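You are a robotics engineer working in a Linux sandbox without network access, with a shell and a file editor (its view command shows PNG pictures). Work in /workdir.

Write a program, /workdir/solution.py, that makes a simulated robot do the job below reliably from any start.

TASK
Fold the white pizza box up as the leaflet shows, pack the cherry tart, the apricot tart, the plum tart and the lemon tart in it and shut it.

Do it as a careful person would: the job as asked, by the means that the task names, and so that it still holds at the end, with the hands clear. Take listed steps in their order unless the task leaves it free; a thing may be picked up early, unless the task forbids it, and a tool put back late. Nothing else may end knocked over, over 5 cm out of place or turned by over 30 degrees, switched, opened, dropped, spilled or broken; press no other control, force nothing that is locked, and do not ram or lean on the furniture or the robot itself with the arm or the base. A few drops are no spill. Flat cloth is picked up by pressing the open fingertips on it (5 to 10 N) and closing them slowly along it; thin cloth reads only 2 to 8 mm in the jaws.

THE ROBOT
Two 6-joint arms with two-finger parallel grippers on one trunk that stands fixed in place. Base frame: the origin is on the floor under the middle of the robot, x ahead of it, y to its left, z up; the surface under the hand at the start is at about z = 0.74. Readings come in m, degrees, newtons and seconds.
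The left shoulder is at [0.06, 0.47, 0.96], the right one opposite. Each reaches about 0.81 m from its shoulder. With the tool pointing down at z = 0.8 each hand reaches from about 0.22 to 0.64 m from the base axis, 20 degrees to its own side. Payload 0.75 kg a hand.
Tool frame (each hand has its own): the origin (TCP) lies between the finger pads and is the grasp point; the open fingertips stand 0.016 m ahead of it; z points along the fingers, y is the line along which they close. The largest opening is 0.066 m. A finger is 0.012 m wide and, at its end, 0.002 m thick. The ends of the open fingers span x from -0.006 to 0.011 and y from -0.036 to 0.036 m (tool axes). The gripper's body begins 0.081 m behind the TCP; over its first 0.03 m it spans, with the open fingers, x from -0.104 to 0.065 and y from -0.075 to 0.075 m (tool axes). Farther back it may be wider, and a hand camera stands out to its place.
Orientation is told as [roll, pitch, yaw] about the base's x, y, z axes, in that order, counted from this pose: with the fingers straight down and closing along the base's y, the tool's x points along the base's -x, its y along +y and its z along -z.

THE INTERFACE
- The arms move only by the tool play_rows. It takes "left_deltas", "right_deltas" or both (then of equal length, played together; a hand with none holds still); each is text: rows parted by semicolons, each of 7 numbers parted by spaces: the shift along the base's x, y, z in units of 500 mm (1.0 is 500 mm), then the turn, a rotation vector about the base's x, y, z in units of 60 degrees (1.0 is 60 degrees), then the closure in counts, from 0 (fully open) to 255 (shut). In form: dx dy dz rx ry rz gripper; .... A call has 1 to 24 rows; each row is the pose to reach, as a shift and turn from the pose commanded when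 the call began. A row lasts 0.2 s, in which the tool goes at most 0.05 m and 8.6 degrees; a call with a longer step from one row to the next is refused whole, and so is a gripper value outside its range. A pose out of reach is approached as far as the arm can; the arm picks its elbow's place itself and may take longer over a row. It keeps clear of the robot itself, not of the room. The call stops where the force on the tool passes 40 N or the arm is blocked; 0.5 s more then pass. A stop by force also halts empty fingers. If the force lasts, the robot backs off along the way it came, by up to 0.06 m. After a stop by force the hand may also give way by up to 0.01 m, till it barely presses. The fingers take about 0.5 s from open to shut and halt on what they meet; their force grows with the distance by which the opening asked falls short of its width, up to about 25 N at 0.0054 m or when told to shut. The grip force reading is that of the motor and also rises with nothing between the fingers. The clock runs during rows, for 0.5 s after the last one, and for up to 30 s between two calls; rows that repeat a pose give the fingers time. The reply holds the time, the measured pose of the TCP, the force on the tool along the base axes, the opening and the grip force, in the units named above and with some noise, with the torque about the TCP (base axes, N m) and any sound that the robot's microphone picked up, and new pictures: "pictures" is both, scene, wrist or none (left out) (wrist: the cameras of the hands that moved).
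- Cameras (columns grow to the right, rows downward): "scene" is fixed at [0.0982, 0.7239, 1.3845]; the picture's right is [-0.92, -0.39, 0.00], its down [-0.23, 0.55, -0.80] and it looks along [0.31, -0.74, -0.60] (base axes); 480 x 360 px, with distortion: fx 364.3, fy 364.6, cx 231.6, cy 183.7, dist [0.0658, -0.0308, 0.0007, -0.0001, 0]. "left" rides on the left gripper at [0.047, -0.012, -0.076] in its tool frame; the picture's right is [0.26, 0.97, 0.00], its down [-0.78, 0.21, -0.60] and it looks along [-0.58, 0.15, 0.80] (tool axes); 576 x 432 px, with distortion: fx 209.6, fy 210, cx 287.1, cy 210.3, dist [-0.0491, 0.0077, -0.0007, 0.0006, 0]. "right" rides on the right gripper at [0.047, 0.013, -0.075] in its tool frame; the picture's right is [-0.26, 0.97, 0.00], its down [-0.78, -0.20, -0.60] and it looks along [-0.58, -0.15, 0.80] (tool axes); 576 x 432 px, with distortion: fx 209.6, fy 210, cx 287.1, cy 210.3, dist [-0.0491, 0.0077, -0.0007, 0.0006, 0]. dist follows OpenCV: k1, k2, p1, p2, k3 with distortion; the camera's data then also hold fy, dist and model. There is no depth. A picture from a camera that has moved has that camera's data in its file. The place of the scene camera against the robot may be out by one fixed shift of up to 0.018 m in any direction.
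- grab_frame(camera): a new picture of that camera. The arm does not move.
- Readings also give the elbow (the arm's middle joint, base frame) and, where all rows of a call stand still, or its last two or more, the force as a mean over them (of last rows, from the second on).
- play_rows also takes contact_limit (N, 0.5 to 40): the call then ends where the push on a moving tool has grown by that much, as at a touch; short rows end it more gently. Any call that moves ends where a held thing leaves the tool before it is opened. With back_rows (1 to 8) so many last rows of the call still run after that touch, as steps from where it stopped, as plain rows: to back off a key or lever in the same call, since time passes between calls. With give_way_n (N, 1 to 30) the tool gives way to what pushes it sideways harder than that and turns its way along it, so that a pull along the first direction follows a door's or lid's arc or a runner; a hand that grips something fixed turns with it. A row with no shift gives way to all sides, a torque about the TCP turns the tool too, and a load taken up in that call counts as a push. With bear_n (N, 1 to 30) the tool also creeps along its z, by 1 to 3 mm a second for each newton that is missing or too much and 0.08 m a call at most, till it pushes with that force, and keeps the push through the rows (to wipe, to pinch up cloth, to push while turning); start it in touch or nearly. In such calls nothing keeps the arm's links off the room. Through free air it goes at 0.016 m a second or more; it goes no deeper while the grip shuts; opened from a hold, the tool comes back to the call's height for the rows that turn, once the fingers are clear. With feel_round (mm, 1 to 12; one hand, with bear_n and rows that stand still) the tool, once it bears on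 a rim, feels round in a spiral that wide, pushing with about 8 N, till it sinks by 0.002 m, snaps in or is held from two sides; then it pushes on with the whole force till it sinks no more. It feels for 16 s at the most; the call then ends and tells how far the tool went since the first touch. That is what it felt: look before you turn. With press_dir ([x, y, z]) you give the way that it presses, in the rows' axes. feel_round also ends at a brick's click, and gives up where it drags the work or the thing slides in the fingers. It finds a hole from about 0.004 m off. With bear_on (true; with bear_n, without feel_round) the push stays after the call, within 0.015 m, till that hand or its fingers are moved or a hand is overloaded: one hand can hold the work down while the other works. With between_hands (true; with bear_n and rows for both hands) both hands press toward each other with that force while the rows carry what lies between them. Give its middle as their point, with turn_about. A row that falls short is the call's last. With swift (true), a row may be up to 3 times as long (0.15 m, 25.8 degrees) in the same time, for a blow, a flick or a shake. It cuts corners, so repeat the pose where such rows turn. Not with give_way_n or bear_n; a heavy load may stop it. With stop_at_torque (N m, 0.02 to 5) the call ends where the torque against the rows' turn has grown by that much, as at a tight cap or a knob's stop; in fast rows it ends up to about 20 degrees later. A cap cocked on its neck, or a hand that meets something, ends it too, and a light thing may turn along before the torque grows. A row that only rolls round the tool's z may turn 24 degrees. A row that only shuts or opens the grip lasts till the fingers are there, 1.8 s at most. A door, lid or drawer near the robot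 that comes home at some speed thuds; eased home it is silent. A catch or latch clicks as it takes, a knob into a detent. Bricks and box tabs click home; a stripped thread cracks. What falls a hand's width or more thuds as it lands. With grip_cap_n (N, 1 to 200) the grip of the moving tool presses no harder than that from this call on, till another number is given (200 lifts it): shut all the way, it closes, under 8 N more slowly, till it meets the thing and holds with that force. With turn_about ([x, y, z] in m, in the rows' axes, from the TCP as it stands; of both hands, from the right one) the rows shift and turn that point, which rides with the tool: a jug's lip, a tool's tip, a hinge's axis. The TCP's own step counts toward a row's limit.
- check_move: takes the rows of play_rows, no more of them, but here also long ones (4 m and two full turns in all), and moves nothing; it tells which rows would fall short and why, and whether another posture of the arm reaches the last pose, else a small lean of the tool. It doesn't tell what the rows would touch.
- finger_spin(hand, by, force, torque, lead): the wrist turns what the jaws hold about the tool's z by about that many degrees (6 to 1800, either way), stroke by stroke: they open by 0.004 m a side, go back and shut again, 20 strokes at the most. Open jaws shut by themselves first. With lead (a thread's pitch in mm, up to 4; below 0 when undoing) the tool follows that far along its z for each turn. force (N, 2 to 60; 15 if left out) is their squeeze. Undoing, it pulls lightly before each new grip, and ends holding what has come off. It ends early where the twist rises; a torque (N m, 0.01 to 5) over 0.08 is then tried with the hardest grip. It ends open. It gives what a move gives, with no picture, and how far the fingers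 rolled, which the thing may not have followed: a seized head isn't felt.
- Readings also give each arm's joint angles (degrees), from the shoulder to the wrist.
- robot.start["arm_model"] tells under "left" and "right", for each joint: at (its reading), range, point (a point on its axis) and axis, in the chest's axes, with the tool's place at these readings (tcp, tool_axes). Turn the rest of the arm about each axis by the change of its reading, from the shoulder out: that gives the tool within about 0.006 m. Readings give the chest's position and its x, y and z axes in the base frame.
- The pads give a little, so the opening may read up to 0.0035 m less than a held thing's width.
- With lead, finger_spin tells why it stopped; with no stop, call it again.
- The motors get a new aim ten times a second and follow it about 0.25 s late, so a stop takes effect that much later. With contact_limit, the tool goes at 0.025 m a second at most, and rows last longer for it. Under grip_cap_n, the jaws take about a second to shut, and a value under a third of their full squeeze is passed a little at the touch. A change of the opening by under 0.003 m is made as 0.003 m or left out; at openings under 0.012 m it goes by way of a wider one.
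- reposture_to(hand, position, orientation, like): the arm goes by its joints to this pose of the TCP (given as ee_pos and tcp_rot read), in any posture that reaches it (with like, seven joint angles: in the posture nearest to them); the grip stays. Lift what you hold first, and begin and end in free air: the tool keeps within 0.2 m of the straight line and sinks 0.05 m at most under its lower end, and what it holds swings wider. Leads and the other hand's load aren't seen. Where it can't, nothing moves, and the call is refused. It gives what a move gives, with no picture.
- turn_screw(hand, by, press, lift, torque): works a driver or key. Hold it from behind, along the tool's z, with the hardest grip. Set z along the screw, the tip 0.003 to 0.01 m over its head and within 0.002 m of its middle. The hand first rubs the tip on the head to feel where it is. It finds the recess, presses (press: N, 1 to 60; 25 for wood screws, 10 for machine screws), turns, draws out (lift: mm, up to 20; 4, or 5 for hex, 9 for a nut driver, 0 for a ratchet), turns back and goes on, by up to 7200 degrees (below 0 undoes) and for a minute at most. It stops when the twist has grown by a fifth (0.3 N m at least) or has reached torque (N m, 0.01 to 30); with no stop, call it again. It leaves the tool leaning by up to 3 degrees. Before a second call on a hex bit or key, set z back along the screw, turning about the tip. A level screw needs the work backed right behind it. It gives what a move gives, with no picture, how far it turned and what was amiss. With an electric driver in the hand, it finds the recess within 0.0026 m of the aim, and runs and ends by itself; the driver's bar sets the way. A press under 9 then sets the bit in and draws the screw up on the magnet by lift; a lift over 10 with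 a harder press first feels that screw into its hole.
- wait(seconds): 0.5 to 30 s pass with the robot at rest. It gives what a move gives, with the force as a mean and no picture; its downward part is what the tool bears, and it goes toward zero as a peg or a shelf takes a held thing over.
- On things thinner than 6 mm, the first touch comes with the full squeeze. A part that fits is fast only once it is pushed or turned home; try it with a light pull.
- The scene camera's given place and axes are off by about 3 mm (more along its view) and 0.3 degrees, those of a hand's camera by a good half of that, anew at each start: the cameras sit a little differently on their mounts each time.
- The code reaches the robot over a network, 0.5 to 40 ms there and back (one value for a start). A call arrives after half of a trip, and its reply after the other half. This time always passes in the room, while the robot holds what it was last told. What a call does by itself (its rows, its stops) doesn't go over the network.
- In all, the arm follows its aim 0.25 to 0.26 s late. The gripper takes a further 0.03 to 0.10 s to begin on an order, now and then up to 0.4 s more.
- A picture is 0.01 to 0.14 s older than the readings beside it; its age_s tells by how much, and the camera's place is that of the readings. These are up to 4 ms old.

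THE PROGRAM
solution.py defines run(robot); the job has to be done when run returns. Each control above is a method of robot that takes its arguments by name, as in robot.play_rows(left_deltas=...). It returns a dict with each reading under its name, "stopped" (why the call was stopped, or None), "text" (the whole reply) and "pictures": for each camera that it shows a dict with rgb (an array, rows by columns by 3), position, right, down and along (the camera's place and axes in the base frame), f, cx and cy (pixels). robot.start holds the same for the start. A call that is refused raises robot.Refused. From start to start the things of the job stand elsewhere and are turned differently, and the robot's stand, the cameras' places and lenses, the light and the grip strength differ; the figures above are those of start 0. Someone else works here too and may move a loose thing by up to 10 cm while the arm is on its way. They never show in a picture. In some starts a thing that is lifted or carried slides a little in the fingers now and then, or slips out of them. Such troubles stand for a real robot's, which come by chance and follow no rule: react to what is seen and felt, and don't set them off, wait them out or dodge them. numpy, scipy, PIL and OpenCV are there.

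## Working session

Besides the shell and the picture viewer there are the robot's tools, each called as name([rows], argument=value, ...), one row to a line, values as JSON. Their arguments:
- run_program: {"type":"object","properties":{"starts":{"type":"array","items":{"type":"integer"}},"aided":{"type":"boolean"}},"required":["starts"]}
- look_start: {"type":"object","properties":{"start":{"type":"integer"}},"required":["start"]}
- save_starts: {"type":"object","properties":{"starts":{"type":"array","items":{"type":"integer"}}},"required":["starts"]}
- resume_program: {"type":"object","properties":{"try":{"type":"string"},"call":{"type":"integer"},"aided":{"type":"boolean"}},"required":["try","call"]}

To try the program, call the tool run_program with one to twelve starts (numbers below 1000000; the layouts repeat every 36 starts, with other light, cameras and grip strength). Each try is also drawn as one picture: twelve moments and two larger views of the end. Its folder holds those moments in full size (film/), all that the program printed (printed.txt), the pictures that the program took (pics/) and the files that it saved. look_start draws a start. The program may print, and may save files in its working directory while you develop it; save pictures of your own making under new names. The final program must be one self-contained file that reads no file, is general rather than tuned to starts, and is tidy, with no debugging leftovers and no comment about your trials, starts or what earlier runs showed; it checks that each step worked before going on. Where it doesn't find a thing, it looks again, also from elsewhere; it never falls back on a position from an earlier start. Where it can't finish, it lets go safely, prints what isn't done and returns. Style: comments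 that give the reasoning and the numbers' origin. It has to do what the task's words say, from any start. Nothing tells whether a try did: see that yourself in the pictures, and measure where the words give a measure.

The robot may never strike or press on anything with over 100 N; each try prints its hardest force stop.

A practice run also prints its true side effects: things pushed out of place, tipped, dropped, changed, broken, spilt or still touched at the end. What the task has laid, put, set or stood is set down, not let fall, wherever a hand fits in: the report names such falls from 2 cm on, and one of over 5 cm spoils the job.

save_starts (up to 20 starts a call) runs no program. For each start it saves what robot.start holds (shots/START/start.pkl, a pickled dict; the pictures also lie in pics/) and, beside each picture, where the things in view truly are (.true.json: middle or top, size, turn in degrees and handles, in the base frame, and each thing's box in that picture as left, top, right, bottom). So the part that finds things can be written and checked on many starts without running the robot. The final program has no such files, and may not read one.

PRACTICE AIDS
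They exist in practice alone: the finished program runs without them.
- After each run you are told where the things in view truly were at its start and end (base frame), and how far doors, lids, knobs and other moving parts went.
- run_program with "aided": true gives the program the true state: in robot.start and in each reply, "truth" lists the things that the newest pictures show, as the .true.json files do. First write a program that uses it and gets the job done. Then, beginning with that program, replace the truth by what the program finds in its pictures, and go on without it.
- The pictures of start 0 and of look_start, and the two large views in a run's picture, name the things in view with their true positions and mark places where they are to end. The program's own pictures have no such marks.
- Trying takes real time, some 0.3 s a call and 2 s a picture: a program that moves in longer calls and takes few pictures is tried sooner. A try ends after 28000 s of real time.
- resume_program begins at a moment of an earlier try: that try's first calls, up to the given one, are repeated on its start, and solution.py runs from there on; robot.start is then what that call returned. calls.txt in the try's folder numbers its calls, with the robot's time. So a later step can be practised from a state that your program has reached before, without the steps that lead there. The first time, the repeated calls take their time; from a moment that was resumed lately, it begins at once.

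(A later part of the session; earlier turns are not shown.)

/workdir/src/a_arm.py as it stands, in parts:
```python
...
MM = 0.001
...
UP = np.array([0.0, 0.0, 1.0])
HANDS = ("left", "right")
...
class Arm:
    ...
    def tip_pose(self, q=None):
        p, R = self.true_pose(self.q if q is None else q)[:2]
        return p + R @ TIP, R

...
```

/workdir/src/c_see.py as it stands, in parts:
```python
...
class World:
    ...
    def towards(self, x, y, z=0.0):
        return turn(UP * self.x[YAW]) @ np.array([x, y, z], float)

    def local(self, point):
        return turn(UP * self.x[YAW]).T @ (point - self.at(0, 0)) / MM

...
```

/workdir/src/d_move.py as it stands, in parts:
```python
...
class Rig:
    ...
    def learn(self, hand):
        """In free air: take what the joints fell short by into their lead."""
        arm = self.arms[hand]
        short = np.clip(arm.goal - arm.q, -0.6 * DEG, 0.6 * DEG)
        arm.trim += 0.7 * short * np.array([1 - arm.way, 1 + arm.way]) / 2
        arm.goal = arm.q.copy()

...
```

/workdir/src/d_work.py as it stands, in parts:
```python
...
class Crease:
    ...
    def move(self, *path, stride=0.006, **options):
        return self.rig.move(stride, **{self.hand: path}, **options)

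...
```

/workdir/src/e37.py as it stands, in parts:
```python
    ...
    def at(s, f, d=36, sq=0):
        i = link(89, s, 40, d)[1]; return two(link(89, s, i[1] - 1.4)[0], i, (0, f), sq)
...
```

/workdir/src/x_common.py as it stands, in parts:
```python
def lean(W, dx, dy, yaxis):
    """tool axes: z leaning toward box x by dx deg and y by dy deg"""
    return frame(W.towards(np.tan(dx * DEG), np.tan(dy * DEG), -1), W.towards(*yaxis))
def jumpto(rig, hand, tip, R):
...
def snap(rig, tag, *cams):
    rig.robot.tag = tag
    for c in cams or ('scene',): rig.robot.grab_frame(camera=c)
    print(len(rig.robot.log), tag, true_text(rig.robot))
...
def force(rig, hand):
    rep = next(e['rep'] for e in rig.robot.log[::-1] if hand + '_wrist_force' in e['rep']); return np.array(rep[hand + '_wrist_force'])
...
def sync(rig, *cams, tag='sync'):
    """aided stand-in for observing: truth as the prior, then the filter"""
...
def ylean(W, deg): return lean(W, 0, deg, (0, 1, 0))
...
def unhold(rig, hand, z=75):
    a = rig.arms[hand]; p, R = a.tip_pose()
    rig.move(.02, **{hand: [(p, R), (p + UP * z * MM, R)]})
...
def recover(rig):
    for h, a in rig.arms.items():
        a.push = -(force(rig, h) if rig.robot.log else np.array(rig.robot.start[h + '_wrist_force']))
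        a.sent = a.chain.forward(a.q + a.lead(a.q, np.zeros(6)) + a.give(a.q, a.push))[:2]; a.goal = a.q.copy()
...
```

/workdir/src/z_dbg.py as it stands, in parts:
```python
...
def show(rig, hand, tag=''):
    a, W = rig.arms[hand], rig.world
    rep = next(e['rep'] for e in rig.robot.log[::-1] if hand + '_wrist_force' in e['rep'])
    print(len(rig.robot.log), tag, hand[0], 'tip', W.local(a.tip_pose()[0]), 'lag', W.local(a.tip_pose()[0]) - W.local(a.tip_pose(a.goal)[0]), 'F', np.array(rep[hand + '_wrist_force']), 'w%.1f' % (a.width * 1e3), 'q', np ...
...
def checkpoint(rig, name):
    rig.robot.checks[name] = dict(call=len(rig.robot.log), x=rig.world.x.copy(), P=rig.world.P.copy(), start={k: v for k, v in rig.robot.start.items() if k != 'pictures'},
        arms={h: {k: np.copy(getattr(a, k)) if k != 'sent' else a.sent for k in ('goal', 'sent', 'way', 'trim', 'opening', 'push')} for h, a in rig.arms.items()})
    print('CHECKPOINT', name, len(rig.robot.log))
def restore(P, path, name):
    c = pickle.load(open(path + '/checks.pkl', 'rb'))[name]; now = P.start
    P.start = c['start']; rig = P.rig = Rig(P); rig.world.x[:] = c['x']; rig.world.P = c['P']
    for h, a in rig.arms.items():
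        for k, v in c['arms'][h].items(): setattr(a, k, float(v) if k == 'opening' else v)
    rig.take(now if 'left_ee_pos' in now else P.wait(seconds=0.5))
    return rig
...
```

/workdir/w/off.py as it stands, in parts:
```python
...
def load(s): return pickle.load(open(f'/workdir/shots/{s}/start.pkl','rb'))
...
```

```bash
cd /workdir; cat src/x_common.py src/z_dbg.py; cat mk.sh o.sh
```

```text
def lean(W, dx, dy, yaxis):
    """tool axes: z leaning toward box x by dx deg and y by dy deg"""
    return frame(W.towards(np.tan(dx * DEG), np.tan(dy * DEG), -1), W.towards(*yaxis))
def jumpto(rig, hand, tip, R):
    a = rig.arms[hand]; found = []
    for roll in (a.q[5] / DEG, -120, 0, 120):
        for q4 in (a.q[3], 0):
            seed = a.q.copy(); seed[5] = roll * DEG; seed[3] = q4
            q, miss = a.joints_for(tip, R, seed)
            if miss < 1e-3: found.append((np.abs(q - a.q).sum(), q))
    q = min(found, key=lambda f: f[0])[1]
    rig.jump(hand, q)
def finger(point, R, s, w):
    return point - R[:, 1] * s * w / 2, R, w
def calibrate(rig):
    W, P = rig.world, rig.robot
    adopt_truth(rig, True)
    print('q0', W.update([W.view(n, P.start['pictures'][n]) for n in ('scene', 'left', 'right')]))
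    jumpto(rig, 'left', W.at(-20, 300, 200), lean(W, 0, -20, (1, 0, 0)))
    jumpto(rig, 'right', W.at(-20, -220, 200), lean(W, 0, 20, (-1, 0, 0)))
    print(rig.look('scene', 'left', 'right')[0])
    rig.move(left=[(W.at(-20, 200, 100), lean(W, 0, -35, (1, 0, 0)))], right=[(W.at(-40, -150, 100), lean(W, 10, 20, (-1, 0, 0)))])
    for h in HANDS: show(rig, h); rig.learn(h)
    print(rig.look('left', 'right')[0])
def snap(rig, tag, *cams):
    rig.robot.tag = tag
    for c in cams or ('scene',): rig.robot.grab_frame(camera=c)
    print(len(rig.robot.log), tag, true_text(rig.robot))
def panel_pose(W, name, x, y, zdir, ysign, **angles):
    """tip at flat-blank point (x,y) of a panel, tool z along flat direction zdir, closing along the panel normal"""
    R, t = W.frames(**angles)[name]
    return R @ np.array([x, y, 0]) * MM + t, frame(R @ np.r_[zdir, 0], R[:, 2] * ysign)
def force(rig, hand):
    rep = next(e['rep'] for e in rig.robot.log[::-1] if hand + '_wrist_force' in e['rep']); return np.array(rep[hand + '_wrist_force'])
def tips(rig, hand):
    a = rig.arms[hand]; p, R = a.tip_pose(); return [rig.world.local(p + s * R[:, 1] * a.width / 2) for s in SIDES]
OFFSET = np.array([-1.6, 7.5]) * MM
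def sync(rig, *cams, tag='sync'):
    """aided stand-in for observing: truth as the prior, then the filter"""
    P, W = rig.robot, rig.world
    pics = {c: P.grab_frame(camera=c)['pictures'][c] for c in cams}
    b = P.truth['white pizza box']; W.x[PLACE][:2] = np.array(b['centre'][:2]) + OFFSET; W.x[YAW] = b['yaw'] * DEG
    for n, a in true_angles(P).items(): W.expect(n, a, 0.5)
    W.loosen(2, 0.8)
    q = W.update([W.view(c, pics[c]) for c in cams])
    print(len(P.log), tag, 'q%.2f' % q, 'off', (W.x[PLACE][:2] - b['centre'][:2]) / MM, 'yaw%.1f' % (W.x[YAW] / DEG), true_text(P))
def crep(c, tag, pic=True):
    P = c.rig.robot
    print(tag, 'inset %.1f z %.1f' % c.inner_tip(), 'w%.1f' % c.width, 'g', P.log[-1]['rep'].get(c.hand + '_finger_force'), force(c.rig, c.hand), end=' | ')
    if pic: snap(c.rig, tag, c.hand)
    else: print()
def first_bite(c, L):
    t = -np.degrees(2.4 / L)
    c.move(c.pose(t, L + 2, L + 12, inset=3.5, rise=8), c.pose(t, L + 2, L + 12, inset=3.5), c.pose(t, L + 2, L + 12, 6, 3.5), stride=.004)
    c.level = c.inner_tip()[1]
    c.move(c.pose(t, L + 2, L + 7, 6, 3.5), *[c.pose(t, L + 2, L + 2, 6, 3.5)] * 2)
    d = c.inner_tip()[0]
    c.move(c.pose(t, L + 2, L + 2, 22, d))
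    c.move(*[c.pose(t, L + 2, 0, 22, d)] * 5, grip_cap_n=12); crep(c, 'pinch', False)
    for tilt, cap, N in ((13, 12, 21), (22, 16, 20), (28, 19, 17), (52, 19, 16)):
        c.move(c.pose(tilt, c.width, 0, N, c.inner_tip()[0]), stride=.005, grip_cap_n=cap); crep(c, f'a{tilt}', tilt > 50)
        if c.width < L - 10: raise Failed('slipped')
def rebite(c, L, rest, cap):
    d = c.inner_tip()[0]
    c.move(c.pose(rest, c.width, 0, 14, d), stride=.008)
    w = L * np.cos(rest * DEG) + 2
    c.move(c.pose(rest, L + 4, L + 4, 12, d), c.pose(0, L + 4, L + 4, 12, d), c.pose(0, w + 3, w + 3, 20, d), stride=.008, grip_cap_n=cap); crep(c, 'open')
    return d, w
def second_bite(c, L):
    d, w = rebite(c, L, 23, 14)
    c.move(*[c.pose(0, w, 0, 20, d)] * 4); crep(c, 'pinch', False)
    c.move(c.pose(8, c.width, 0, 16, d), c.pose(52, c.width, 0, 14, d), grip_cap_n=17); crep(c, 'b52')
def deep_grip(c, L):
    d, w = rebite(c, L, 35, 20)
    c.move(*[c.pose(0, v, v - 3, 18, d) for v in np.linspace(w, 3, 10)], *[c.pose(0, 2, 0, 18, d)] * 2); crep(c, 'deep')
    return d
def wall_pose(c, theta, r, tilt, ask, press=0.0):
    """middle of the fingertips on a wall at angle theta, r from the hinge"""
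    return c.pose(tilt, 0, ask, press, -r * np.cos(theta * DEG), r * np.sin(theta * DEG) - 1.4)
def overbend(c, d, L, r=24, last=56):
    c.move(c.pose(48, 2, 0, 12, d + 1), stride=.01, grip_cap_n=200); crep(c, 't48')
    c.move(c.pose(-5, 2, 0, 12, d), c.pose(-5, 14, 24, 0, d + 4, 3), wall_pose(c, 72, r, -8, 24), stride=.01); crep(c, 'released')
    c.move(*[wall_pose(c, 74, r, -8, 0)] * 3); crep(c, 'shallow')
    c.move(*[wall_pose(c, 85 + t, r, t, 0, 8) for t in range(0, 50, 8)], stride=.01); crep(c, 's48')
    for t in range(52, last + 1, 4):
        c.move(wall_pose(c, 85 + t, r, t, 0, 8)); crep(c, f's{t}')
    c.move(*[wall_pose(c, 85 + t, r, t, 0, 8) for t in (45, 30, 15, 0)], wall_pose(c, 78, r, -7, 0, 0), stride=.012)
    c.move(*[wall_pose(c, 78, r, -7, 24)] * 2, wall_pose(c, 82, 75, -7, 24), stride=.015); crep(c, 'done')
def ylean(W, deg): return lean(W, 0, deg, (0, 1, 0))
def hold(rig, hand, x, y, deg, N=18, z0=5.5):
    W = rig.world; R = ylean(W, deg)
    rig.move(.03, **{hand: [(W.at(x, y, 75), R, 0), (W.at(x, y, 15), R, 0)]}); rig.learn(hand)
    rig.move(.005, **{hand: [(W.at(x, y, z0), R, 0, -UP * 6)]})
    p = rig.arms[hand].tip_pose()[0]
    rig.move(.005, **{hand: [(p, R, 0, -UP * N)]}); show(rig, hand, 'hold')
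def unhold(rig, hand, z=75):
    a = rig.arms[hand]; p, R = a.tip_pose()
    rig.move(.02, **{hand: [(p, R), (p + UP * z * MM, R)]})
def ear_path(W, end, s, r, angles, R, z=25):
    e = -1 if end == 'front' else 1
    return [(W.at(s * (95.7 - r * np.sin(t * DEG)), e * (93.2 + r * np.cos(t * DEG)), z), R, 0) for t in angles]
def sweep(rig, hand, end, s, deg, last=135):
    W = rig.world; R = ylean(W, deg); r = 43 if end == 'front' else 38
    p0 = ear_path(W, end, s, r + 4, [-32], R)[0]
    rig.move(.03, **{hand: [(p0[0] + UP * .06, R, 0), p0]})
    rig.move(.012, **{hand: ear_path(W, end, s, r, np.linspace(-15, last, 11), R)}); show(rig, hand, 'swept'); snap(rig, 'swept', hand)
    back = ear_path(W, end, s, r, np.linspace(last, 55, 5), R)
    rig.move(.02, **{hand: back + [(back[-1][0] + UP * .06, R, 0)]}); snap(rig, 'rest', hand)
def drag(rig, goal, yaw, spots, N=8):
    W = rig.world
    Rs = {h: ylean(W, spots[h][2]) for h in HANDS}
    rig.move(.03, **{h: [(W.at(*spots[h][:2], 75), Rs[h], 0), (W.at(*spots[h][:2], 15), Rs[h], 0)] for h in HANDS})
    rig.move(.005, **{h: [(W.at(*spots[h][:2], 5.5), Rs[h], 0, -UP * N)] for h in HANDS})
    centre, dyaw = W.at(0, 0), yaw * DEG - W.x[YAW]; paths = {}
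    for h in HANDS:
        p = rig.arms[h].tip_pose()[0]
        pts = [centre + t * (np.r_[goal, TABLE] - centre) + turn(UP * dyaw * t) @ (p - centre) for t in np.linspace(0, 1, 5)]
        paths[h] = [(b, Rs[h], 0, -UP * N + .45 * N * unit(b - a)) for a, b in zip(pts, pts[1:])]
    rig.move(.008, **paths)
    for h in HANDS: show(rig, h, 'dragged')
    rig.move(.02, **{h: [(rig.arms[h].tip_pose()[0], Rs[h]), (rig.arms[h].tip_pose()[0] + UP * .075, Rs[h])] for h in HANDS})
def front_pose(W, y, z, tilt, w, ask=None, push=(0, 0), x=0):
    """outer (lower) fingertip at y inward of the front hinge, z over the table; tilt>0 leans over the box"""
    t = tilt * DEG; inward = W.towards(0, 1); across = inward * np.cos(t) - UP * np.sin(t)
    R = frame(-inward * np.sin(t) - UP * np.cos(t), across)
    return W.at(x, -96.6 + y, z + ZOFF) + across * w / 2 * MM, R, (w if ask is None else ask) * MM, W.towards(0, push[0], -push[1])
ZOFF = 2.6
def recover(rig):
    for h, a in rig.arms.items():
        a.push = -(force(rig, h) if rig.robot.log else np.array(rig.robot.start[h + '_wrist_force']))
        a.sent = a.chain.forward(a.q + a.lead(a.q, np.zeros(6)) + a.give(a.q, a.push))[:2]; a.goal = a.q.copy()
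class Front:
    def __init__(s, rig, N=20):
        s.rig = rig; s.bias = np.zeros(2); s.N = N; s.hold = rig.arms['left'].goal.copy()
    def outer(s):
        y, z = tips(s.rig, 'right')[0][1:]; return np.array([y + 96.6, z - ZOFF])
    def go(s, tag, path, stride=.008, gain=(.8, 0), pic=False):
        rig, W = s.rig, s.rig.world
        poses = [front_pose(W, p[0] + s.bias[0], p[1] + s.bias[1], *p[2:]) for p in path]
        tracks = {'right': rig.track('right', poses, stride)}
        tracks['left'] = [(s.hold, 0, -UP * s.N - .5 * push * [1, 1, 0]) for _, _, push in tracks['right']]
        try: rig.play(tracks)
        except Halted: recover(rig)
        e = np.array(path[-1][:2]) - s.outer(); s.bias += e * gain
        print(tag, 'e', e, 'bias', s.bias, 'w%.1f' % (rig.arms['right'].width / MM), force(rig, 'right'), 'g', rig.robot.log[-1]['rep']['right_finger_force'], end=' | ')
        snap(rig, tag, *(('left', 'right') if pic else ('left',)))
def link(phi, sigma, r, d=38):
    """outer tip on the front wall, inner tip on the inner wall -> (y, z, tilt, w) of the outer tip"""
    top = np.interp(sigma, [47, 100, 130, 160, 180], [1, 15, 35, 65, 90])
    u = lambda a: np.array([-np.cos(a * DEG), np.sin(a * DEG)]); n = lambda a: -u(a + 90)
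    o = np.array([0, 1.4]) + r * u(phi) + 1.4 * n(phi)
    i = np.array([0, 1.4]) + 48 * u(phi) + 6.8 * u(phi + top) + d * u(phi + sigma) + 1.4 * n(phi + sigma)
    return o, i
def two(o, i, push, squeeze=0):
    v = i - o; w = np.linalg.norm(v)
    return (o[0], o[1], -np.degrees(np.arctan2(v[1], v[0])), w, max(0, w - squeeze), push)


# ======== development only ========
import sys, pickle, time, traceback, os
np.set_printoptions(precision=1, suppress=True, linewidth=220)
class Proxy:
    def __init__(s, robot):
        s._r = robot; s.start = robot.start; s.Refused = robot.Refused; s.log = []; s.tag = ''; s.truth = {}; s.rig = None
        s.seen(robot.start)
    def seen(s, rep):
        s.fresh = set()
        for t in rep.get('truth') or []:
            s.truth[t['name']] = t; s.fresh.add(t['name'])
    def __getattr__(s, name):
        def call(**kw):
            try: rep = getattr(s._r, name)(**kw)
            except Exception as e:
                s.log.append({'name': name, 'args': kw, 'rep': {}, 'refused': str(e), 'tag': s.tag}); print('REFUSED', name, str(e)[:300]); raise
            s.log.append({'name': name, 'args': kw, 'rep': rep, 'tag': s.tag})
            if s.rig: s.log[-1]['state'] = dict(x=s.rig.world.x.copy(), arms={h: dict(goal=a.goal.copy(), way=a.way.copy(), trim=a.trim.copy(), sent=a.sent) for h, a in s.rig.arms.items()})
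            if rep.get('pictures'): s.seen(rep)
            if rep.get('stopped'): print(len(s.log), 'STOPPED', rep['stopped'])
            for line in rep.get('text', '').split('\n'):
                if 'sound' in line.lower() or 'heard' in line.lower() or 'reach' in line or 'short' in line: print(len(s.log), 'TEXT', line[:300])
            return rep
        return call
TRUE = {'front': 'front wall', 'top': 'wall top', 'inner': 'inner wall', 'back': 'back wall', 'lid': 'lid', 'flap': 'lid flap'}
for _s, _n in (('+', 'right'), ('-', 'left')):
    TRUE.update({'side' + _s: _n + ' side', 'front ear' + _s: _n + ' front ear', 'back ear' + _s: _n + ' back ear', 'wing' + _s: _n + ' lid wing'})
def true_angles(P):
    return {n: P.truth['white pizza box ' + t].get('now') for n, t in TRUE.items() if 'white pizza box ' + t in P.truth}
def true_text(P):
    b = P.truth.get('white pizza box')
    if not b: return ''
    return 'box(%.1f %.1f %.1f y%.1f t%.1f) ' % (*np.array(b['centre']) * 1e3, b['yaw'], b.get('tilt', 0)) + ' '.join(
        '%s%s=%.1f' % ('' if 'white pizza box ' + TRUE[n] in P.fresh else '?', n.replace('front ear', 'fe').replace('back ear', 'be'), a) for n, a in true_angles(P).items() if abs(a) >= 0.25)
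def show(rig, hand, tag=''):
    a, W = rig.arms[hand], rig.world
    rep = next(e['rep'] for e in rig.robot.log[::-1] if hand + '_wrist_force' in e['rep'])
    print(len(rig.robot.log), tag, hand[0], 'tip', W.local(a.tip_pose()[0]), 'lag', W.local(a.tip_pose()[0]) - W.local(a.tip_pose(a.goal)[0]), 'F', np.array(rep[hand + '_wrist_force']), 'w%.1f' % (a.width * 1e3), 'q', np.round(a.q / DEG))
def adopt_truth(rig, pose=False):
    P, W = rig.robot, rig.world
    for n, a in true_angles(P).items():
        if 'white pizza box ' + TRUE[n] in P.fresh: W.expect(n, a, 1.0)
    if pose:
        b = P.truth['white pizza box']; W.x[PLACE][:2] = b['centre'][:2]; W.x[YAW] = b['yaw'] * DEG
def checkpoint(rig, name):
    rig.robot.checks[name] = dict(call=len(rig.robot.log), x=rig.world.x.copy(), P=rig.world.P.copy(), start={k: v for k, v in rig.robot.start.items() if k != 'pictures'},
        arms={h: {k: np.copy(getattr(a, k)) if k != 'sent' else a.sent for k in ('goal', 'sent', 'way', 'trim', 'opening', 'push')} for h, a in rig.arms.items()})
    print('CHECKPOINT', name, len(rig.robot.log))
def restore(P, path, name):
    c = pickle.load(open(path + '/checks.pkl', 'rb'))[name]; now = P.start
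    P.start = c['start']; rig = P.rig = Rig(P); rig.world.x[:] = c['x']; rig.world.P = c['P']
    for h, a in rig.arms.items():
        for k, v in c['arms'][h].items(): setattr(a, k, float(v) if k == 'opening' else v)
    rig.take(now if 'left_ee_pos' in now else P.wait(seconds=0.5))
    return rig
def run(robot):
    sys.stdout = open('out.txt', 'w', buffering=1)
    P = Proxy(robot); P.checks = {}
    try: experiment(P)
    except Exception: print(traceback.format_exc())
    finally:
        pickle.dump({'start': robot.start, 'log': P.log}, open('log.pkl', 'wb')); pickle.dump(P.checks, open('checks.pkl', 'wb'))
#!/bin/bash
cd /workdir; cat src/[a-d]_*.py src/z_dbg.py src/x_common.py "$@" > solution.py && python3 -m py_compile solution.py
#!/bin/bash
# prints the newest run's output; $1 = regex of angle names to hide
cd /workdir; d=$(ls -d runs/*|tail -1); echo $d; cat $d/out.txt | sed -E "s/ \??(${1:-zzz})=[-0-9.]+//g" | grep -v '^ *[~^]*$'
```

```bash
cd /workdir; cat src/e35.py src/e36.py src/e37.py src/e38.py
```

```text
def experiment(P):
    rig = restore(P, '/workdir/runs/037_start8', 'ears'); W = rig.world
    rig.move(left=[(W.at(0, 220, 130), ylean(W, -30), 0)])
    c = Crease(rig, 'right', (0, -144.6), (0, -1), -1); c.level = 5.5
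    c.move(c.pose(0, 66, 66, rise=80, inset=8), c.pose(0, 66, 66, rise=25, inset=8), stride=.03); rig.learn('right'); sync(rig, 'right')
    D = 7.5; L = 54.4 + D; t = -np.degrees(2.4 / L)
    c.move(c.pose(t, L, 66, inset=D, rise=8), c.pose(t, L, 66, inset=D), c.pose(t, L, 66, 6, D), stride=.004)
    c.level = c.inner_tip()[1]; crep(c, 'touch', False)
    c.move(*[c.pose(t, L, L, 6, D)] * 2)
    d = c.inner_tip()[0]
    c.move(c.pose(t, L, L, 20, d))
    c.move(*[c.pose(t, L, 0, 20, d)] * 5, grip_cap_n=10); crep(c, 'pinch', False)
    c.move(c.pose(20, c.width - 1.5, 0, 19, d), c.pose(35, c.width - 4, 0, 16, d), stride=.005); crep(c, 'a35')
    w = c.width
    c.move(c.pose(14, w + 3, 0, 10, d), c.pose(14, w + 3, 66, 4, d), c.pose(14, 66, 66, 0, d, 3), c.pose(0, 66, 66, 0, d, 60), stride=.01); crep(c, 'rest')
    hold(rig, 'left', 0, 30, -30, 20); sync(rig, 'right', 'left')
    checkpoint(rig, 'bitten')
    F = Front(rig); F.bias[0] = -1.5
    rig.move(.02, right=[front_pose(W, -120, 70, -20, 30), front_pose(W, -116, 20, -55, 30)], grip_cap_n=200); rig.learn('right')
    F.go('low', [(-114, 6, -55, 30)], gain=(.8, .8))
    F.go('in', [(-112, 5, -55, 30), (-94, 5, -55, 30)], gain=(.8, .5))
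    F.go('up', [(-75, 14, -55, 30, None, (1, -1.5)), (-52, 19, -52, 30, None, (2, -2))], gain=(.8, .5), pic=True)
    F.go('tips', [(-44, 17, -50, 16, None, (1, -2))], gain=(.8, .5), pic=True)
    F.go('clamp', [(-43.5, 17, -50, 2, 0, (0, -2))] * 3, gain=(0, 0), pic=True)
    checkpoint(rig, 'clamp'); print(F.bias)
    F.go('r-20', [(-46, 11, -20, 2, 0, (-1, 3))], gain=(0, 0))
    F.go('r10', [(-48.5, 5, 10, 2, 0, (0, 5))], gain=(0, 0))
    F.go('r35', [(-48.5, 4, 35, 2, 0, (0, 7))], gain=(0, 0), pic=True)
    F.go('back', [(-48.5, 4, -10, 2, 0, (0, 3))], gain=(0, 0))
    checkpoint(rig, 'creased')
    F.go('open', [(-48.5, 6, -10, 2, 20, (0, 0))] * 2 + [(-60, 80, -10, 2, 20, (0, 0))], gain=(0, 0))
def link(phi, sigma, r, d=36):
    top = np.interp(sigma, [66, 100, 130, 160, 180], [59, 60, 80, 85, 70])
    u = lambda a: np.array([-np.cos(a * DEG), np.sin(a * DEG)]); n = lambda a: -u(a + 90)
    o = np.array([0, 1.4]) + r * u(phi) + 1.4 * n(phi)
    i = np.array([0, 1.4]) + 48 * u(phi) + 6.8 * u(phi + top) + d * u(phi + sigma) + 1.4 * n(phi + sigma)
    return o, i
def experiment(P):
    rig = restore(P, '/workdir/runs/056_start8', 'creased'); W = rig.world
    F = Front(rig); F.bias[:] = 2, 1
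    def lifted(b, f, ask=0):
        t = b * DEG
        return (-48.5 * np.cos(t), 2.5 + 48.5 * np.sin(t), b - 20 if b < 35 else 15, 2, ask, (f * np.sin(t), -f * np.cos(t)))
    F.go('lift', [lifted(b, min(b / 4, 4)) for b in range(10, 51, 10)], gain=(.5, .5))
    F.go('down', [lifted(b, 0) for b in (35, 25)], gain=(0, 0))
    p = lifted(25, 0, 24); F.go('free', [p, p, (p[0] - 15, p[1] + 70) + p[2:]], .015, gain=(0, 0))
    F.bias[:] = -1, 0
    rig.move(.02, right=[front_pose(W, -100, 110, -20, 66), front_pose(W, -110, 44, -62, 66)]); rig.learn('right')
    F.go('under', [(-62, 14, -62, 66), (-38, 10, -62, 66)], gain=(0, .5))
    def arc(b):
        t = b * DEG; f = 4.2
        return (-40 * np.cos(t) - 1.4 * np.sin(t), 1.4 + 40 * np.sin(t) - 1.4 * np.cos(t), -62, 66, None, (f * np.sin(t), -f * np.cos(t)))
    F.go('arc60', [arc(b) for b in range(24, 61, 6)], gain=(.8, .5))
    F.go('arc72', [arc(b) for b in (66, 72)], gain=(.8, .5))
    F.go('arc80', [arc(b) for b in (76, 80)], gain=(.8, .5), pic=True)
    checkpoint(rig, 'arc'); print(F.bias)
    def at(phi, s, r, push, sq=0): return two(*link(phi, s, r), push, sq)
    F.go('touch', [at(80, 40, 40, (4.2, 0))] * 3 + [at(80, 66, 40, (4, 0))])
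    F.go('s85', [at(82, s, 40, (2, 3)) for s in (75, 85)])
    F.go('s100', [at(84, s, 40, (0, 5)) for s in (92, 100)])
    F.go('s110', [at(86, s, 38, (0, 6)) for s in (105, 110)], pic=True)
    checkpoint(rig, 'flat'); print(F.bias)
    unhold(rig, 'left', 80); snap(rig, 'free', 'left')
    R = ylean(W, -30)
    rig.move(.03, left=[(W.at(-130, 30, 85), R, 0), (W.at(-125, 30, 40), R, 0)]); rig.learn('left')
    for x, f in ((-101, 1.5), (-97, 2)):
        rig.move(.006, left=[(W.at(x, 30, 40), R, 0, W.towards(f, 0))]); snap(rig, 'near', 'left', 'right')
    rig.move(.02, left=[(W.at(-125, 30, 40), R, 0), (W.at(-125, 30, 90), R, 0)]); snap(rig, 'left it', 'left', 'right')
    checkpoint(rig, 'near')
    R = lean(W, 15, -35, (0, 1, 0))
    rig.move(.03, left=[(W.at(128, 50, 90), R, 0), (W.at(128, 50, 40), R, 0)]); rig.learn('left')
    for x, f in ((105, 1.5), (101, 2)):
        rig.move(.006, left=[(W.at(x, 50, 40), R, 0, W.towards(-f, 0))]); snap(rig, 'far', 'left', 'right')
    checkpoint(rig, 'far')
def link(phi, sigma, r, d=36):
    top = np.interp(sigma, [66, 100, 130, 160, 180], [59, 83, 80, 85, 70])
    u = lambda a: np.array([-np.cos(a * DEG), np.sin(a * DEG)]); n = lambda a: -u(a + 90)
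    o = np.array([0, 1.4]) + r * u(phi) + 1.4 * n(phi)
    i = np.array([0, 1.4]) + 48 * u(phi) + 6.8 * u(phi + top) + d * u(phi + sigma) + 1.4 * n(phi + sigma)
    return o, i
def experiment(P):
    rig = restore(P, '/workdir/runs/057_start8', 'flat'); W = rig.world
    F = Front(rig); F.bias[:] = .8, .2; F.N = 18
    def at(s, f, d=36, sq=0):
        i = link(89, s, 40, d)[1]; return two(link(89, s, i[1] - 1.4)[0], i, (0, f), sq)
    for s, f, d in ((120, 7, 36), (130, 7, 36), (140, 7, 37), (150, 6, 38), (160, 5, 40), (168, 4, 41)):
        F.go(f's{s}', [at(s - 5, f, d), at(s, f, d)], .005, gain=(.5, .5), pic=True)
        if s == 160: checkpoint(rig, 's160')
    checkpoint(rig, 's168'); print(F.bias)
    p = at(178, 4, 41); F.go('pinch', [p[:4] + (0, p[5])] * 4, pic=True)
    print(P.log[-3]['rep']['text'])
    checkpoint(rig, 'pinched')
    F.go('open', [p[:4] + (24, (0, 0))] * 3, pic=True)
def experiment(P):
    rig = restore(P, '/workdir/runs/058_start8', 'pinched'); W = rig.world; a = rig.arms['right']
    def go(tag, stride=.004, cams=('left',), **kw):
        try: rig.move(stride, **kw)
        except Halted: recover(rig)
        print(tips(rig, 'right')[1], force(rig, 'right'), end=' '); snap(rig, tag, *cams)
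    p, R = a.tip_pose()
    go('up', .02, right=[(p, R, .024), (p, R, .024), (p + UP * .09, R, .024)])
    R = lean(W, 0, 0, (1, 0, 0))
    jumpto(rig, 'right', W.at(0, -93, 100), R); sync(rig, 'right', 'left')
    rig.move(.02, right=[(W.at(0, -93, 66), R, .03)]); rig.learn('right')
    for z, f in ((58, 0), (56, 6), (55, 12), (54, 18), (54, 24), (54, 30)):
        go(f'press{f}', right=[(W.at(0, -93, z), R, .03, -UP * f)])
    checkpoint(rig, 'pressed')
    go('off', .01, ('left', 'right'), right=[(W.at(0, -93, 55), R, .03), (W.at(0, -93, 90), R, .03)])
    checkpoint(rig, 'off')
```

```bash
cd /workdir
cat > src/e39.py <<'E'
def experiment(P):
    rig = restore(P, '/workdir/runs/059_start8', 'off'); W = rig.world
    def go(tag, stride=.004, cams=('left', 'right'), **kw):
        try: rig.move(stride, **kw)
        except Halted as e: print('HALT', e); recover(rig)
        for h in kw: print(h[0], W.local(rig.arms[h].tip_pose()[0]), force(rig, h), end=' ')
        snap(rig, tag, *cams)
    unhold(rig, 'left', 90)
    RL = lean(W, 0, -30, (1, 0, 0)); RR = lean(W, 12, 15, (1, 0, 0))
    jumpto(rig, 'left', W.at(-125, 0, 100), RL); jumpto(rig, 'right', W.at(125, -50, 100), RR); sync(rig, 'left', 'right')
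    rig.move(.02, left=[(W.at(-115, 0, 40), RL, 0)], right=[(W.at(118, -50, 40), RR, 0)])
    for h in HANDS: rig.learn(h); show(rig, h)
    for x, f in ((102, 0), (99, 1), (97, 2), (96, 4), (95, 6)):
        go(f'sq{f}', left=[(W.at(-x, 0, 40), RL, 0, W.towards(f, 0))], right=[(W.at(x + 3, -50, 40), RR, 0, W.towards(-f, 0))])
    checkpoint(rig, 'squeezed')
    go('off', .01, left=[(W.at(-115, 0, 40), RL, 0)], right=[(W.at(118, -50, 40), RR, 0)])
    checkpoint(rig, 'off')
E
./mk.sh src/e39.py
```

```text
(no output)
```

resume_program(try="059_start8", call=250, aided=true)

```text
start 8: the program ran to its end; ended at 320 s after 24 calls; force stops 1, the hardest at 40 N; side effects: none; picture: runs/060_start8/film.png
truly, at the start (base frame, m): white pizza box middle [0.41, -0.125, 0.741], turned -2.0 degrees; cherry tart middle [0.361, 0.388, 0.751], turned -47.0 degrees; white pizza box inside top [0.41, -0.123, 0.743], turned -2.0 degrees; apricot tart middle [0.45, -0.415, 0.751], turned 57.0 degrees; plum tart middle [0.538, 0.393, 0.751], turned 169.0 degrees; lemon tart middle [0.56, -0.455, 0.751], turned -56.0 degrees; white pizza box inner wall middle [0.403, -0.3, 0.741], turned to 0.0 degrees (shut 90.0, open 0.0); white pizza box wall top middle [0.404, -0.273, 0.741], turned to -0.0 degrees (shut 90.0, open 0.0); white pizza box front wall middle [0.405, -0.246, 0.741], turned to -0.0 degrees (shut 90.0, open 0.0); white pizza box right front ear middle [0.52, -0.252, 0.741], turned to -0.0 degrees (shut 90.0, open 0.0); white pizza box left front ear middle [0.289, -0.243, 0.741], turned to -0.0 degrees (shut 90.0, open 0.0); white pizza box left back ear middle [0.299, -0.001, 0.741], turned to 0.0 degrees (shut 90.0, open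 0.0); white pizza box left lid wing middle [0.313, 0.118, 0.741], turned to 0.0 degrees (shut 90.0, open 0.0); white pizza box back wall middle [0.414, -0.004, 0.741], turned to -0.0 degrees (shut 90.0, open 0.0); white pizza box lid middle [0.418, 0.111, 0.741], turned to 0.0 degrees (shut 90.0, open 0.0); white pizza box right side middle [0.525, -0.129, 0.741], turned to 0.0 degrees (shut 90.0, open 0.0)
truly, at the end (base frame, m): white pizza box middle [0.412, -0.057, 0.742], turned 0.0 degrees; cherry tart middle [0.361, 0.388, 0.751], turned -47.0 degrees; white pizza box inside top [0.412, -0.055, 0.743], turned 0.0 degrees; apricot tart middle [0.451, -0.415, 0.751], turned 57.0 degrees; plum tart middle [0.538, 0.393, 0.751], turned 169.0 degrees; lemon tart middle [0.56, -0.455, 0.751], turned -56.0 degrees; white pizza box left side middle [0.321, -0.057, 0.766], turned to 91.8 degrees (shut 90.0, open 0.0); white pizza box right side middle [0.503, -0.057, 0.766], turned to 91.8 degrees (shut 90.0, open 0.0); white pizza box left back ear middle [0.348, 0.043, 0.765], turned to 74.8 degrees (shut 90.0, open 0.0); white pizza box wall top middle [0.412, -0.151, 0.791], turned to 70.0 degrees (shut 90.0, open 0.0); white pizza box inner wall middle [0.412, -0.146, 0.768], turned to 107.1 degrees (shut 90.0, open 0.0); white pizza box front wall middle [0.412, -0.154, 0.766], turned to 89.7 degrees (shut 90.0, open 0.0); white pizza box right back ear middle [0.477, 0.044, 0.765], turned to 73.1 degrees (shut 90.0, open 0.0); white pizza box back wall middle [0.412, 0.064, 0.742], turned to -0.0 degrees (shut 90.0, open 0.0); pizza box leaflet middle [0.753, -0.059, 0.873], turned -103.0 degrees; white pizza box left lid wing middle [0.307, 0.183, 0.742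], turned to 0.2 degrees (shut 90.0, open 0.0)
truly, parts that move: white pizza box inner wall turns from 90 (shut) to 0 (open) degrees: 0 at the start, 0 to 108.5 on the way, 107.1 at the end; white pizza box wall top turns from 90 (shut) to 0 (open) degrees: -0 at the start, -0 to 72.3 on the way, 70 at the end; white pizza box front wall turns from 90 (shut) to 0 (open) degrees: -0 at the start, -0 to 89.9 on the way, 89.7 at the end; white pizza box right front ear turns from 90 (shut) to 0 (open) degrees: -0 at the start, -0 to 89.6 on the way, 89.6 at the end; white pizza box left front ear turns from 90 (shut) to 0 (open) degrees: -0 at the start, -0 to -0 on the way, -0 at the end; white pizza box left back ear turns from 90 (shut) to 0 (open) degrees: 0 at the start, 0 to 74.8 on the way, 74.8 at the end; white pizza box left lid wing turns from 90 (shut) to 0 (open) degrees: 0 at the start, 0 to 0.2 on the way, 0.2 at the end; white pizza box back wall turns from 90 (shut) to 0 (open) degrees: -0 at the start, -0 to 0.1 on the way, -0 at the end
```

```bash
cd /workdir; ./o.sh 'flap|wing.|be.'
```

```text
runs/060_start8
5 sync q0.76 off [0.4 6. ] yaw1.1 box(412.0 -54.0 742.0 y1.0 t0.0) front=89.7 top=69.9 inner=107.8 side+=88.3 ?fe+=89.6 side-=88.3
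6  l tip [-115.3    1.8   35.8] lag [0. 0. 0.] F [ 3.1 -4.3 -2. ] w0.0 q [ 58.  41.  86.  35.  31. -50.]
6  r tip [117.1 -49.9  40.1] lag [0. 0. 0.] F [ 2.7  2.8 -2.3] w0.0 q [ 38.  48.  71.   2.  42. 122.]
l [-102.5    0.3   39.9] [-1.3  1.2 -0.9] r [106.5 -49.4  40.8] [ 0.8 -0.5 -2.3] 9 sq0 box(412.0 -54.0 741.0 y1.0 t0.0) front=89.7 top=69.9 inner=107.7 side+=88.3 ?fe+=89.6 side-=88.3
l [-101.6   -0.3   40.2] [-9.1 10.  -1.2] r [104.2 -50.7  41. ] [-4.  -2.6 -1.4] 12 sq1 box(411.0 -56.0 741.0 y1.0 t0.0) front=89.7 top=70.0 inner=107.6 side+=88.9 ?fe+=89.6 side-=88.9
l [-98.5  -1.3  41.1] [-9.8 10.1 -0.7] r [102.  -51.4  41.5] [ 1.2 -2.5 -1.6] 15 sq2 box(412.0 -56.0 741.0 y1.0 t0.0) front=89.7 top=70.0 inner=107.5 side+=91.8 ?fe+=89.6 side-=91.6
l [-98.3  -1.7  41.3] [-2.8 -1.5  1. ] r [101.3 -52.2  41.4] [ 6.4 -0.9 -1.1] 18 sq4 box(412.0 -57.0 742.0 y0.0 t0.0) front=89.7 top=70.0 inner=107.4 side+=91.8 ?fe+=89.6 side-=91.8
l [-97.7  -2.   41.2] [-3.6 -2.2 -0.1] r [100.9 -53.6  41.7] [ 9.3 -0.3 -2.5] 21 sq6 box(412.0 -58.0 741.0 y0.0 t0.0) front=89.7 top=70.0 inner=107.3 side+=91.8 ?fe+=89.6 side-=91.8
CHECKPOINT squeezed 21
l [-117.9   -1.9   37.4] [ 2.6 -6.2 -2.8] r [117.  -49.8  40.2] [ 8.8  7.8 -1.3] 24 off box(412.0 -57.0 742.0 y0.0 t0.0) front=89.7 top=70.0 inner=107.1 side+=91.8 ?fe+=89.6 side-=91.8
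CHECKPOINT off 24
```

```bash
cd /workdir; cat > src/e40.py <<'E'
def experiment(P):
    rig = restore(P, '/workdir/runs/060_start8', 'off'); W = rig.world
    def go(tag, stride=.004, cams=('left', 'right'), **kw):
        try: rig.move(stride, **kw)
        except Halted as e: print('HALT', e); recover(rig)
        for h in kw: print(h[0], W.local(rig.arms[h].tip_pose()[0]), force(rig, h), 'w%.1f' % (rig.arms[h].width / MM), end=' ')
        snap(rig, tag, *cams)
    rig.move(.02, **{h: [(rig.arms[h].tip_pose()[0] + UP * .07, rig.arms[h].tip_pose()[1])] for h in HANDS})
    R = lean(W, 0, 0, (1, 0, 0))
    jumpto(rig, 'left', W.at(-20, 40, 110), lean(W, 0, -30, (1, 0, 0)))
    jumpto(rig, 'right', W.at(0, -93, 100), R); sync(rig, 'right', 'left')
    rig.move(.02, right=[(W.at(0, -93, 66), R, .03)]); rig.learn('right')
    for z, f in ((58, 0), (56, 6), (55, 12), (54, 18), (54, 24)):
        go(f'press{f}', right=[(W.at(0, -93, z), R, .03, -UP * f)], cams=('left',))
    checkpoint(rig, 'pressed')
    go('off', .01, right=[(W.at(0, -93, 55), R, .03), (W.at(0, -93, 90), R, .03)])
    R = ylean(W, 0)
    jumpto(rig, 'right', W.at(0, -93, 100), R)
    rig.move(.02, right=[(W.at(0, -93, 70), R, .03), (W.at(0, -93, 18), R, .03)])
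    go('pinch', right=[(W.at(0, -93, 18), R, 0)] * 4)
    go('down', right=[(W.at(0, -93, 18), R, 0, -UP * 15)])
    go('open', right=[(W.at(0, -93, 18), R, 0)] + [(W.at(0, -93, 18), R, .03)] * 3)
    checkpoint(rig, 'open')
E
./mk.sh src/e40.py
```

```text
(no output)
```

resume_program(try="060_start8", call=274, aided=true)

```text
start 8: the program ran to its end; ended at 345 s after 30 calls; force stops 0; side effects: none; picture: runs/061_start8/film.png
truly, at the start (base frame, m): white pizza box middle [0.41, -0.125, 0.741], turned -2.0 degrees; cherry tart middle [0.361, 0.388, 0.751], turned -47.0 degrees; white pizza box inside top [0.41, -0.123, 0.743], turned -2.0 degrees; apricot tart middle [0.45, -0.415, 0.751], turned 57.0 degrees; plum tart middle [0.538, 0.393, 0.751], turned 169.0 degrees; lemon tart middle [0.56, -0.455, 0.751], turned -56.0 degrees; white pizza box inner wall middle [0.403, -0.3, 0.741], turned to 0.0 degrees (shut 90.0, open 0.0); white pizza box wall top middle [0.404, -0.273, 0.741], turned to -0.0 degrees (shut 90.0, open 0.0); white pizza box front wall middle [0.405, -0.246, 0.741], turned to -0.0 degrees (shut 90.0, open 0.0); white pizza box right front ear middle [0.52, -0.252, 0.741], turned to -0.0 degrees (shut 90.0, open 0.0); white pizza box left front ear middle [0.289, -0.243, 0.741], turned to -0.0 degrees (shut 90.0, open 0.0); white pizza box left back ear middle [0.299, -0.001, 0.741], turned to 0.0 degrees (shut 90.0, open 0.0); white pizza box left lid wing middle [0.313, 0.118, 0.741], turned to 0.0 degrees (shut 90.0, open 0.0); white pizza box back wall middle [0.414, -0.004, 0.741], turned to -0.0 degrees (shut 90.0, open 0.0); white pizza box lid middle [0.418, 0.111, 0.741], turned to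 0.0 degrees (shut 90.0, open 0.0); white pizza box right side middle [0.525, -0.129, 0.741], turned to 0.0 degrees (shut 90.0, open 0.0)
truly, at the end (base frame, m): white pizza box middle [0.415, -0.056, 0.742], turned 0.0 degrees; cherry tart middle [0.361, 0.388, 0.751], turned -47.0 degrees; white pizza box inside top [0.415, -0.054, 0.743], turned 0.0 degrees; apricot tart middle [0.451, -0.415, 0.751], turned 57.0 degrees; plum tart middle [0.538, 0.393, 0.751], turned 169.0 degrees; lemon tart middle [0.56, -0.455, 0.751], turned -56.0 degrees; white pizza box inner wall middle [0.415, -0.145, 0.768], turned to 108.2 degrees (shut 90.0, open 0.0); white pizza box front wall middle [0.415, -0.152, 0.766], turned to 89.7 degrees (shut 90.0, open 0.0); white pizza box wall top middle [0.415, -0.149, 0.791], turned to 69.9 degrees (shut 90.0, open 0.0); white pizza box left front ear middle [0.353, -0.149, 0.765], turned to 89.6 degrees (shut 90.0, open 0.0); white pizza box left back ear middle [0.35, 0.045, 0.765], turned to 74.7 degrees (shut 90.0, open 0.0); white pizza box right side middle [0.506, -0.056, 0.766], turned to 91.0 degrees (shut 90.0, open 0.0); white pizza box left side middle [0.324, -0.055, 0.766], turned to 91.0 degrees (shut 90.0, open 0.0); white pizza box right back ear middle [0.48, 0.045, 0.765], turned to 73.0 degrees (shut 90.0, open 0.0); white pizza box back wall middle [0.415, 0.065, 0.742], turned to -0.3 degrees (shut 90.0, open 0.0); white pizza box lid middle [0.416, 0.181, 0.741], turned to 0.2 degrees (shut 90.0, open 0.0)
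truly, parts that move: white pizza box inner wall turns from 90 (shut) to 0 (open) degrees: 0 at the start, 0 to 110.1 on the way, 108.2 at the end; white pizza box wall top turns from 90 (shut) to 0 (open) degrees: -0 at the start, -0 to 70.9 on the way, 69.9 at the end; white pizza box front wall turns from 90 (shut) to 0 (open) degrees: -0 at the start, -0 to 90 on the way, 89.7 at the end; white pizza box right front ear turns from 90 (shut) to 0 (open) degrees: -0 at the start, -0 to -0 on the way, -0 at the end; white pizza box left front ear turns from 90 (shut) to 0 (open) degrees: -0 at the start, -0 to 89.6 on the way, 89.6 at the end; white pizza box left back ear turns from 90 (shut) to 0 (open) degrees: 0 at the start, 0 to 74.8 on the way, 74.7 at the end; white pizza box left lid wing turns from 90 (shut) to 0 (open) degrees: 0 at the start, 0 to 0.2 on the way, 0.2 at the end; white pizza box back wall turns from 90 (shut) to 0 (open) degrees: -0 at the start, -0.4 to -0 on the way, -0.3 at the end
```

```bash
cd /workdir; ./o.sh 'flap|wing.|be.'
```

```text
runs/061_start8
5 sync q0.71 off [-0.3  4.7] yaw-0.0 box(412.0 -57.0 742.0 y0.0 t0.0) front=89.7 top=70.0 inner=107.1 side+=91.8 side-=91.8 fe-=89.6
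r [ -0.1 -92.9  56.5] [-2.4 -1.5 -2.7] w30.1 8 press0 box(412.0 -57.0 742.0 y0.0 t0.0) front=89.7 top=70.0 inner=107.1 side+=91.8 side-=91.8 fe-=89.6
r [  0.2 -93.   56.1] [-5.3 -6.1  4.3] w29.8 10 press6 box(412.0 -57.0 741.0 y0.0 t0.0) front=89.6 top=70.5 inner=106.6 side+=91.7 side-=91.7 fe-=89.6
r [  0.3 -92.9  56. ] [-4.1 -4.9 11.7] w29.8 12 press12 box(412.0 -57.0 741.0 y0.0 t0.0) front=89.6 top=70.7 inner=106.4 side+=91.7 side-=91.7 fe-=89.6
r [  0.5 -92.6  55.8] [-7.7 -7.7 16. ] w29.8 14 press18 box(412.0 -57.0 741.0 y0.0 t0.0) front=89.6 top=70.8 inner=106.2 side+=91.7 side-=91.7 fe-=89.6
r [  0.4 -92.7  55.6] [-5.  -7.2 22.3] w29.5 16 press24 box(412.0 -57.0 742.0 y0.0 t0.0) front=89.5 top=70.9 inner=105.9 side+=91.6 side-=91.6 fe-=89.6
CHECKPOINT pressed 16
r [  1.  -91.9  90.6] [ 8.2  6.1 -1.9] w30.1 19 off box(412.0 -57.0 742.0 y0.0 t0.0) front=89.6 top=70.4 inner=106.3 side+=91.6 side-=91.6 fe-=89.6
r [ -0.3 -93.2  17.1] [ 2.2  1.6 -0.3] w8.1 24 pinch box(413.0 -57.0 742.0 y0.0 t0.0) front=90.0 top=70.0 inner=110.1 side+=91.1 side-=91.1 fe-=89.6
r [ -0.4 -93.3  16.8] [-2.4 -3.4 13.8] w8.1 27 down box(412.0 -57.0 742.0 y0.0 t0.0) front=90.0 top=70.5 inner=109.6 back=-0.4 side+=91.1 side-=91.1 fe-=89.6
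r [  2.3 -90.2  19.8] [ 4.6  4.5 -0.6] w30.1 30 open box(415.0 -56.0 742.0 y0.0 t0.0) front=89.7 top=69.9 inner=108.2 back=-0.3 side+=91.0 side-=91.0 fe-=89.6
CHECKPOINT open 30
```

```bash
cd /workdir; python3 - <<'E'
import json,glob
d=json.load(open(sorted(glob.glob('shots/8/pics/*right.true.json'))[0]))
for t in (d if isinstance(d,list) else d.get('things',d)):
    if any(k in t['name'] for k in ('inner','wall top','front wall')) or t['name']=='white pizza box': print(t)
E
python3 w/dump.py runs/061_start8 w/a.png 1.6 2 18:l 29:l 19:r 24:r 2>&1 | tail -3; cat w/dump.py
```

```text
{'name': 'white pizza box', 'centre': [0.41, -0.125, 0.741], 'size': [0.183, 0.193, 0.003], 'yaw': -2.0, 'tilt': 0, 'foot_top_z': [0.74, 0.743], 'box': [312, -21, 479, 164]}
{'name': 'white pizza box inner wall', 'centre': [0.403, -0.3, 0.741], 'handles': [[0.402, -0.316, 0.741]], 'moves': 'turns', 'axis': [-1.0, 0.04, 0.0], 'pivot': [0.404, -0.276, 0.741], 'now': 0.0, 'shut_open': [90.0, 0.0], 'box': [235, 41, 302, 176]}
{'name': 'white pizza box wall top', 'centre': [0.404, -0.273, 0.741], 'moves': 'turns', 'axis': [-1.0, 0.04, 0.0], 'pivot': [0.404, -0.27, 0.741], 'now': -0.0, 'shut_open': [90.0, 0.0], 'box': [270, 39, 307, 169]}
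{'name': 'white pizza box front wall', 'centre': [0.405, -0.246, 0.741], 'moves': 'turns', 'axis': [-1.0, 0.04, 0.0], 'pivot': [0.406, -0.222, 0.741], 'now': -0.0, 'shut_open': [90.0, 0.0], 'box': [274, 24, 336, 171]}
import sys,pickle,cv2,numpy as np
# dump.py rundir out scale cols  call[:cam] ...   (call numbers as in log.pkl, 1-based; a-b ranges)
D=pickle.load(open(sys.argv[1]+'/log.pkl','rb')); L=D['log']; out,sc,cols=sys.argv[2],float(sys.argv[3]),int(sys.argv[4]); ims=[]
for a in sys.argv[5:]:
    k,_,cam=a.partition(':'); lo,_,hi=k.partition('-')
    for i in range(int(lo),min(len(L),int(hi or lo))+1):
        for n,c in ((L[i-1]['rep'] if i else D['start']).get('pictures') or {}).items():
            if cam and n[0] not in cam: continue
            im=cv2.resize(c['rgb'][:,:,::-1],(int(576*sc),int(432*sc)),interpolation=cv2.INTER_CUBIC if sc>1 else cv2.INTER_AREA)
            im=(255*(im/255.)**0.75).astype(np.uint8)
            cv2.putText(im,f"{i} {n} {L[i-1].get('tag','')}",(3,14),0,0.5,(0,255,255),1); ims.append(im)
while len(ims)%cols: ims.append(ims[0]*0)
cv2.imwrite(out,np.vstack([np.hstack(ims[i:i+cols]) for i in range(0,len(ims),cols)]))
```

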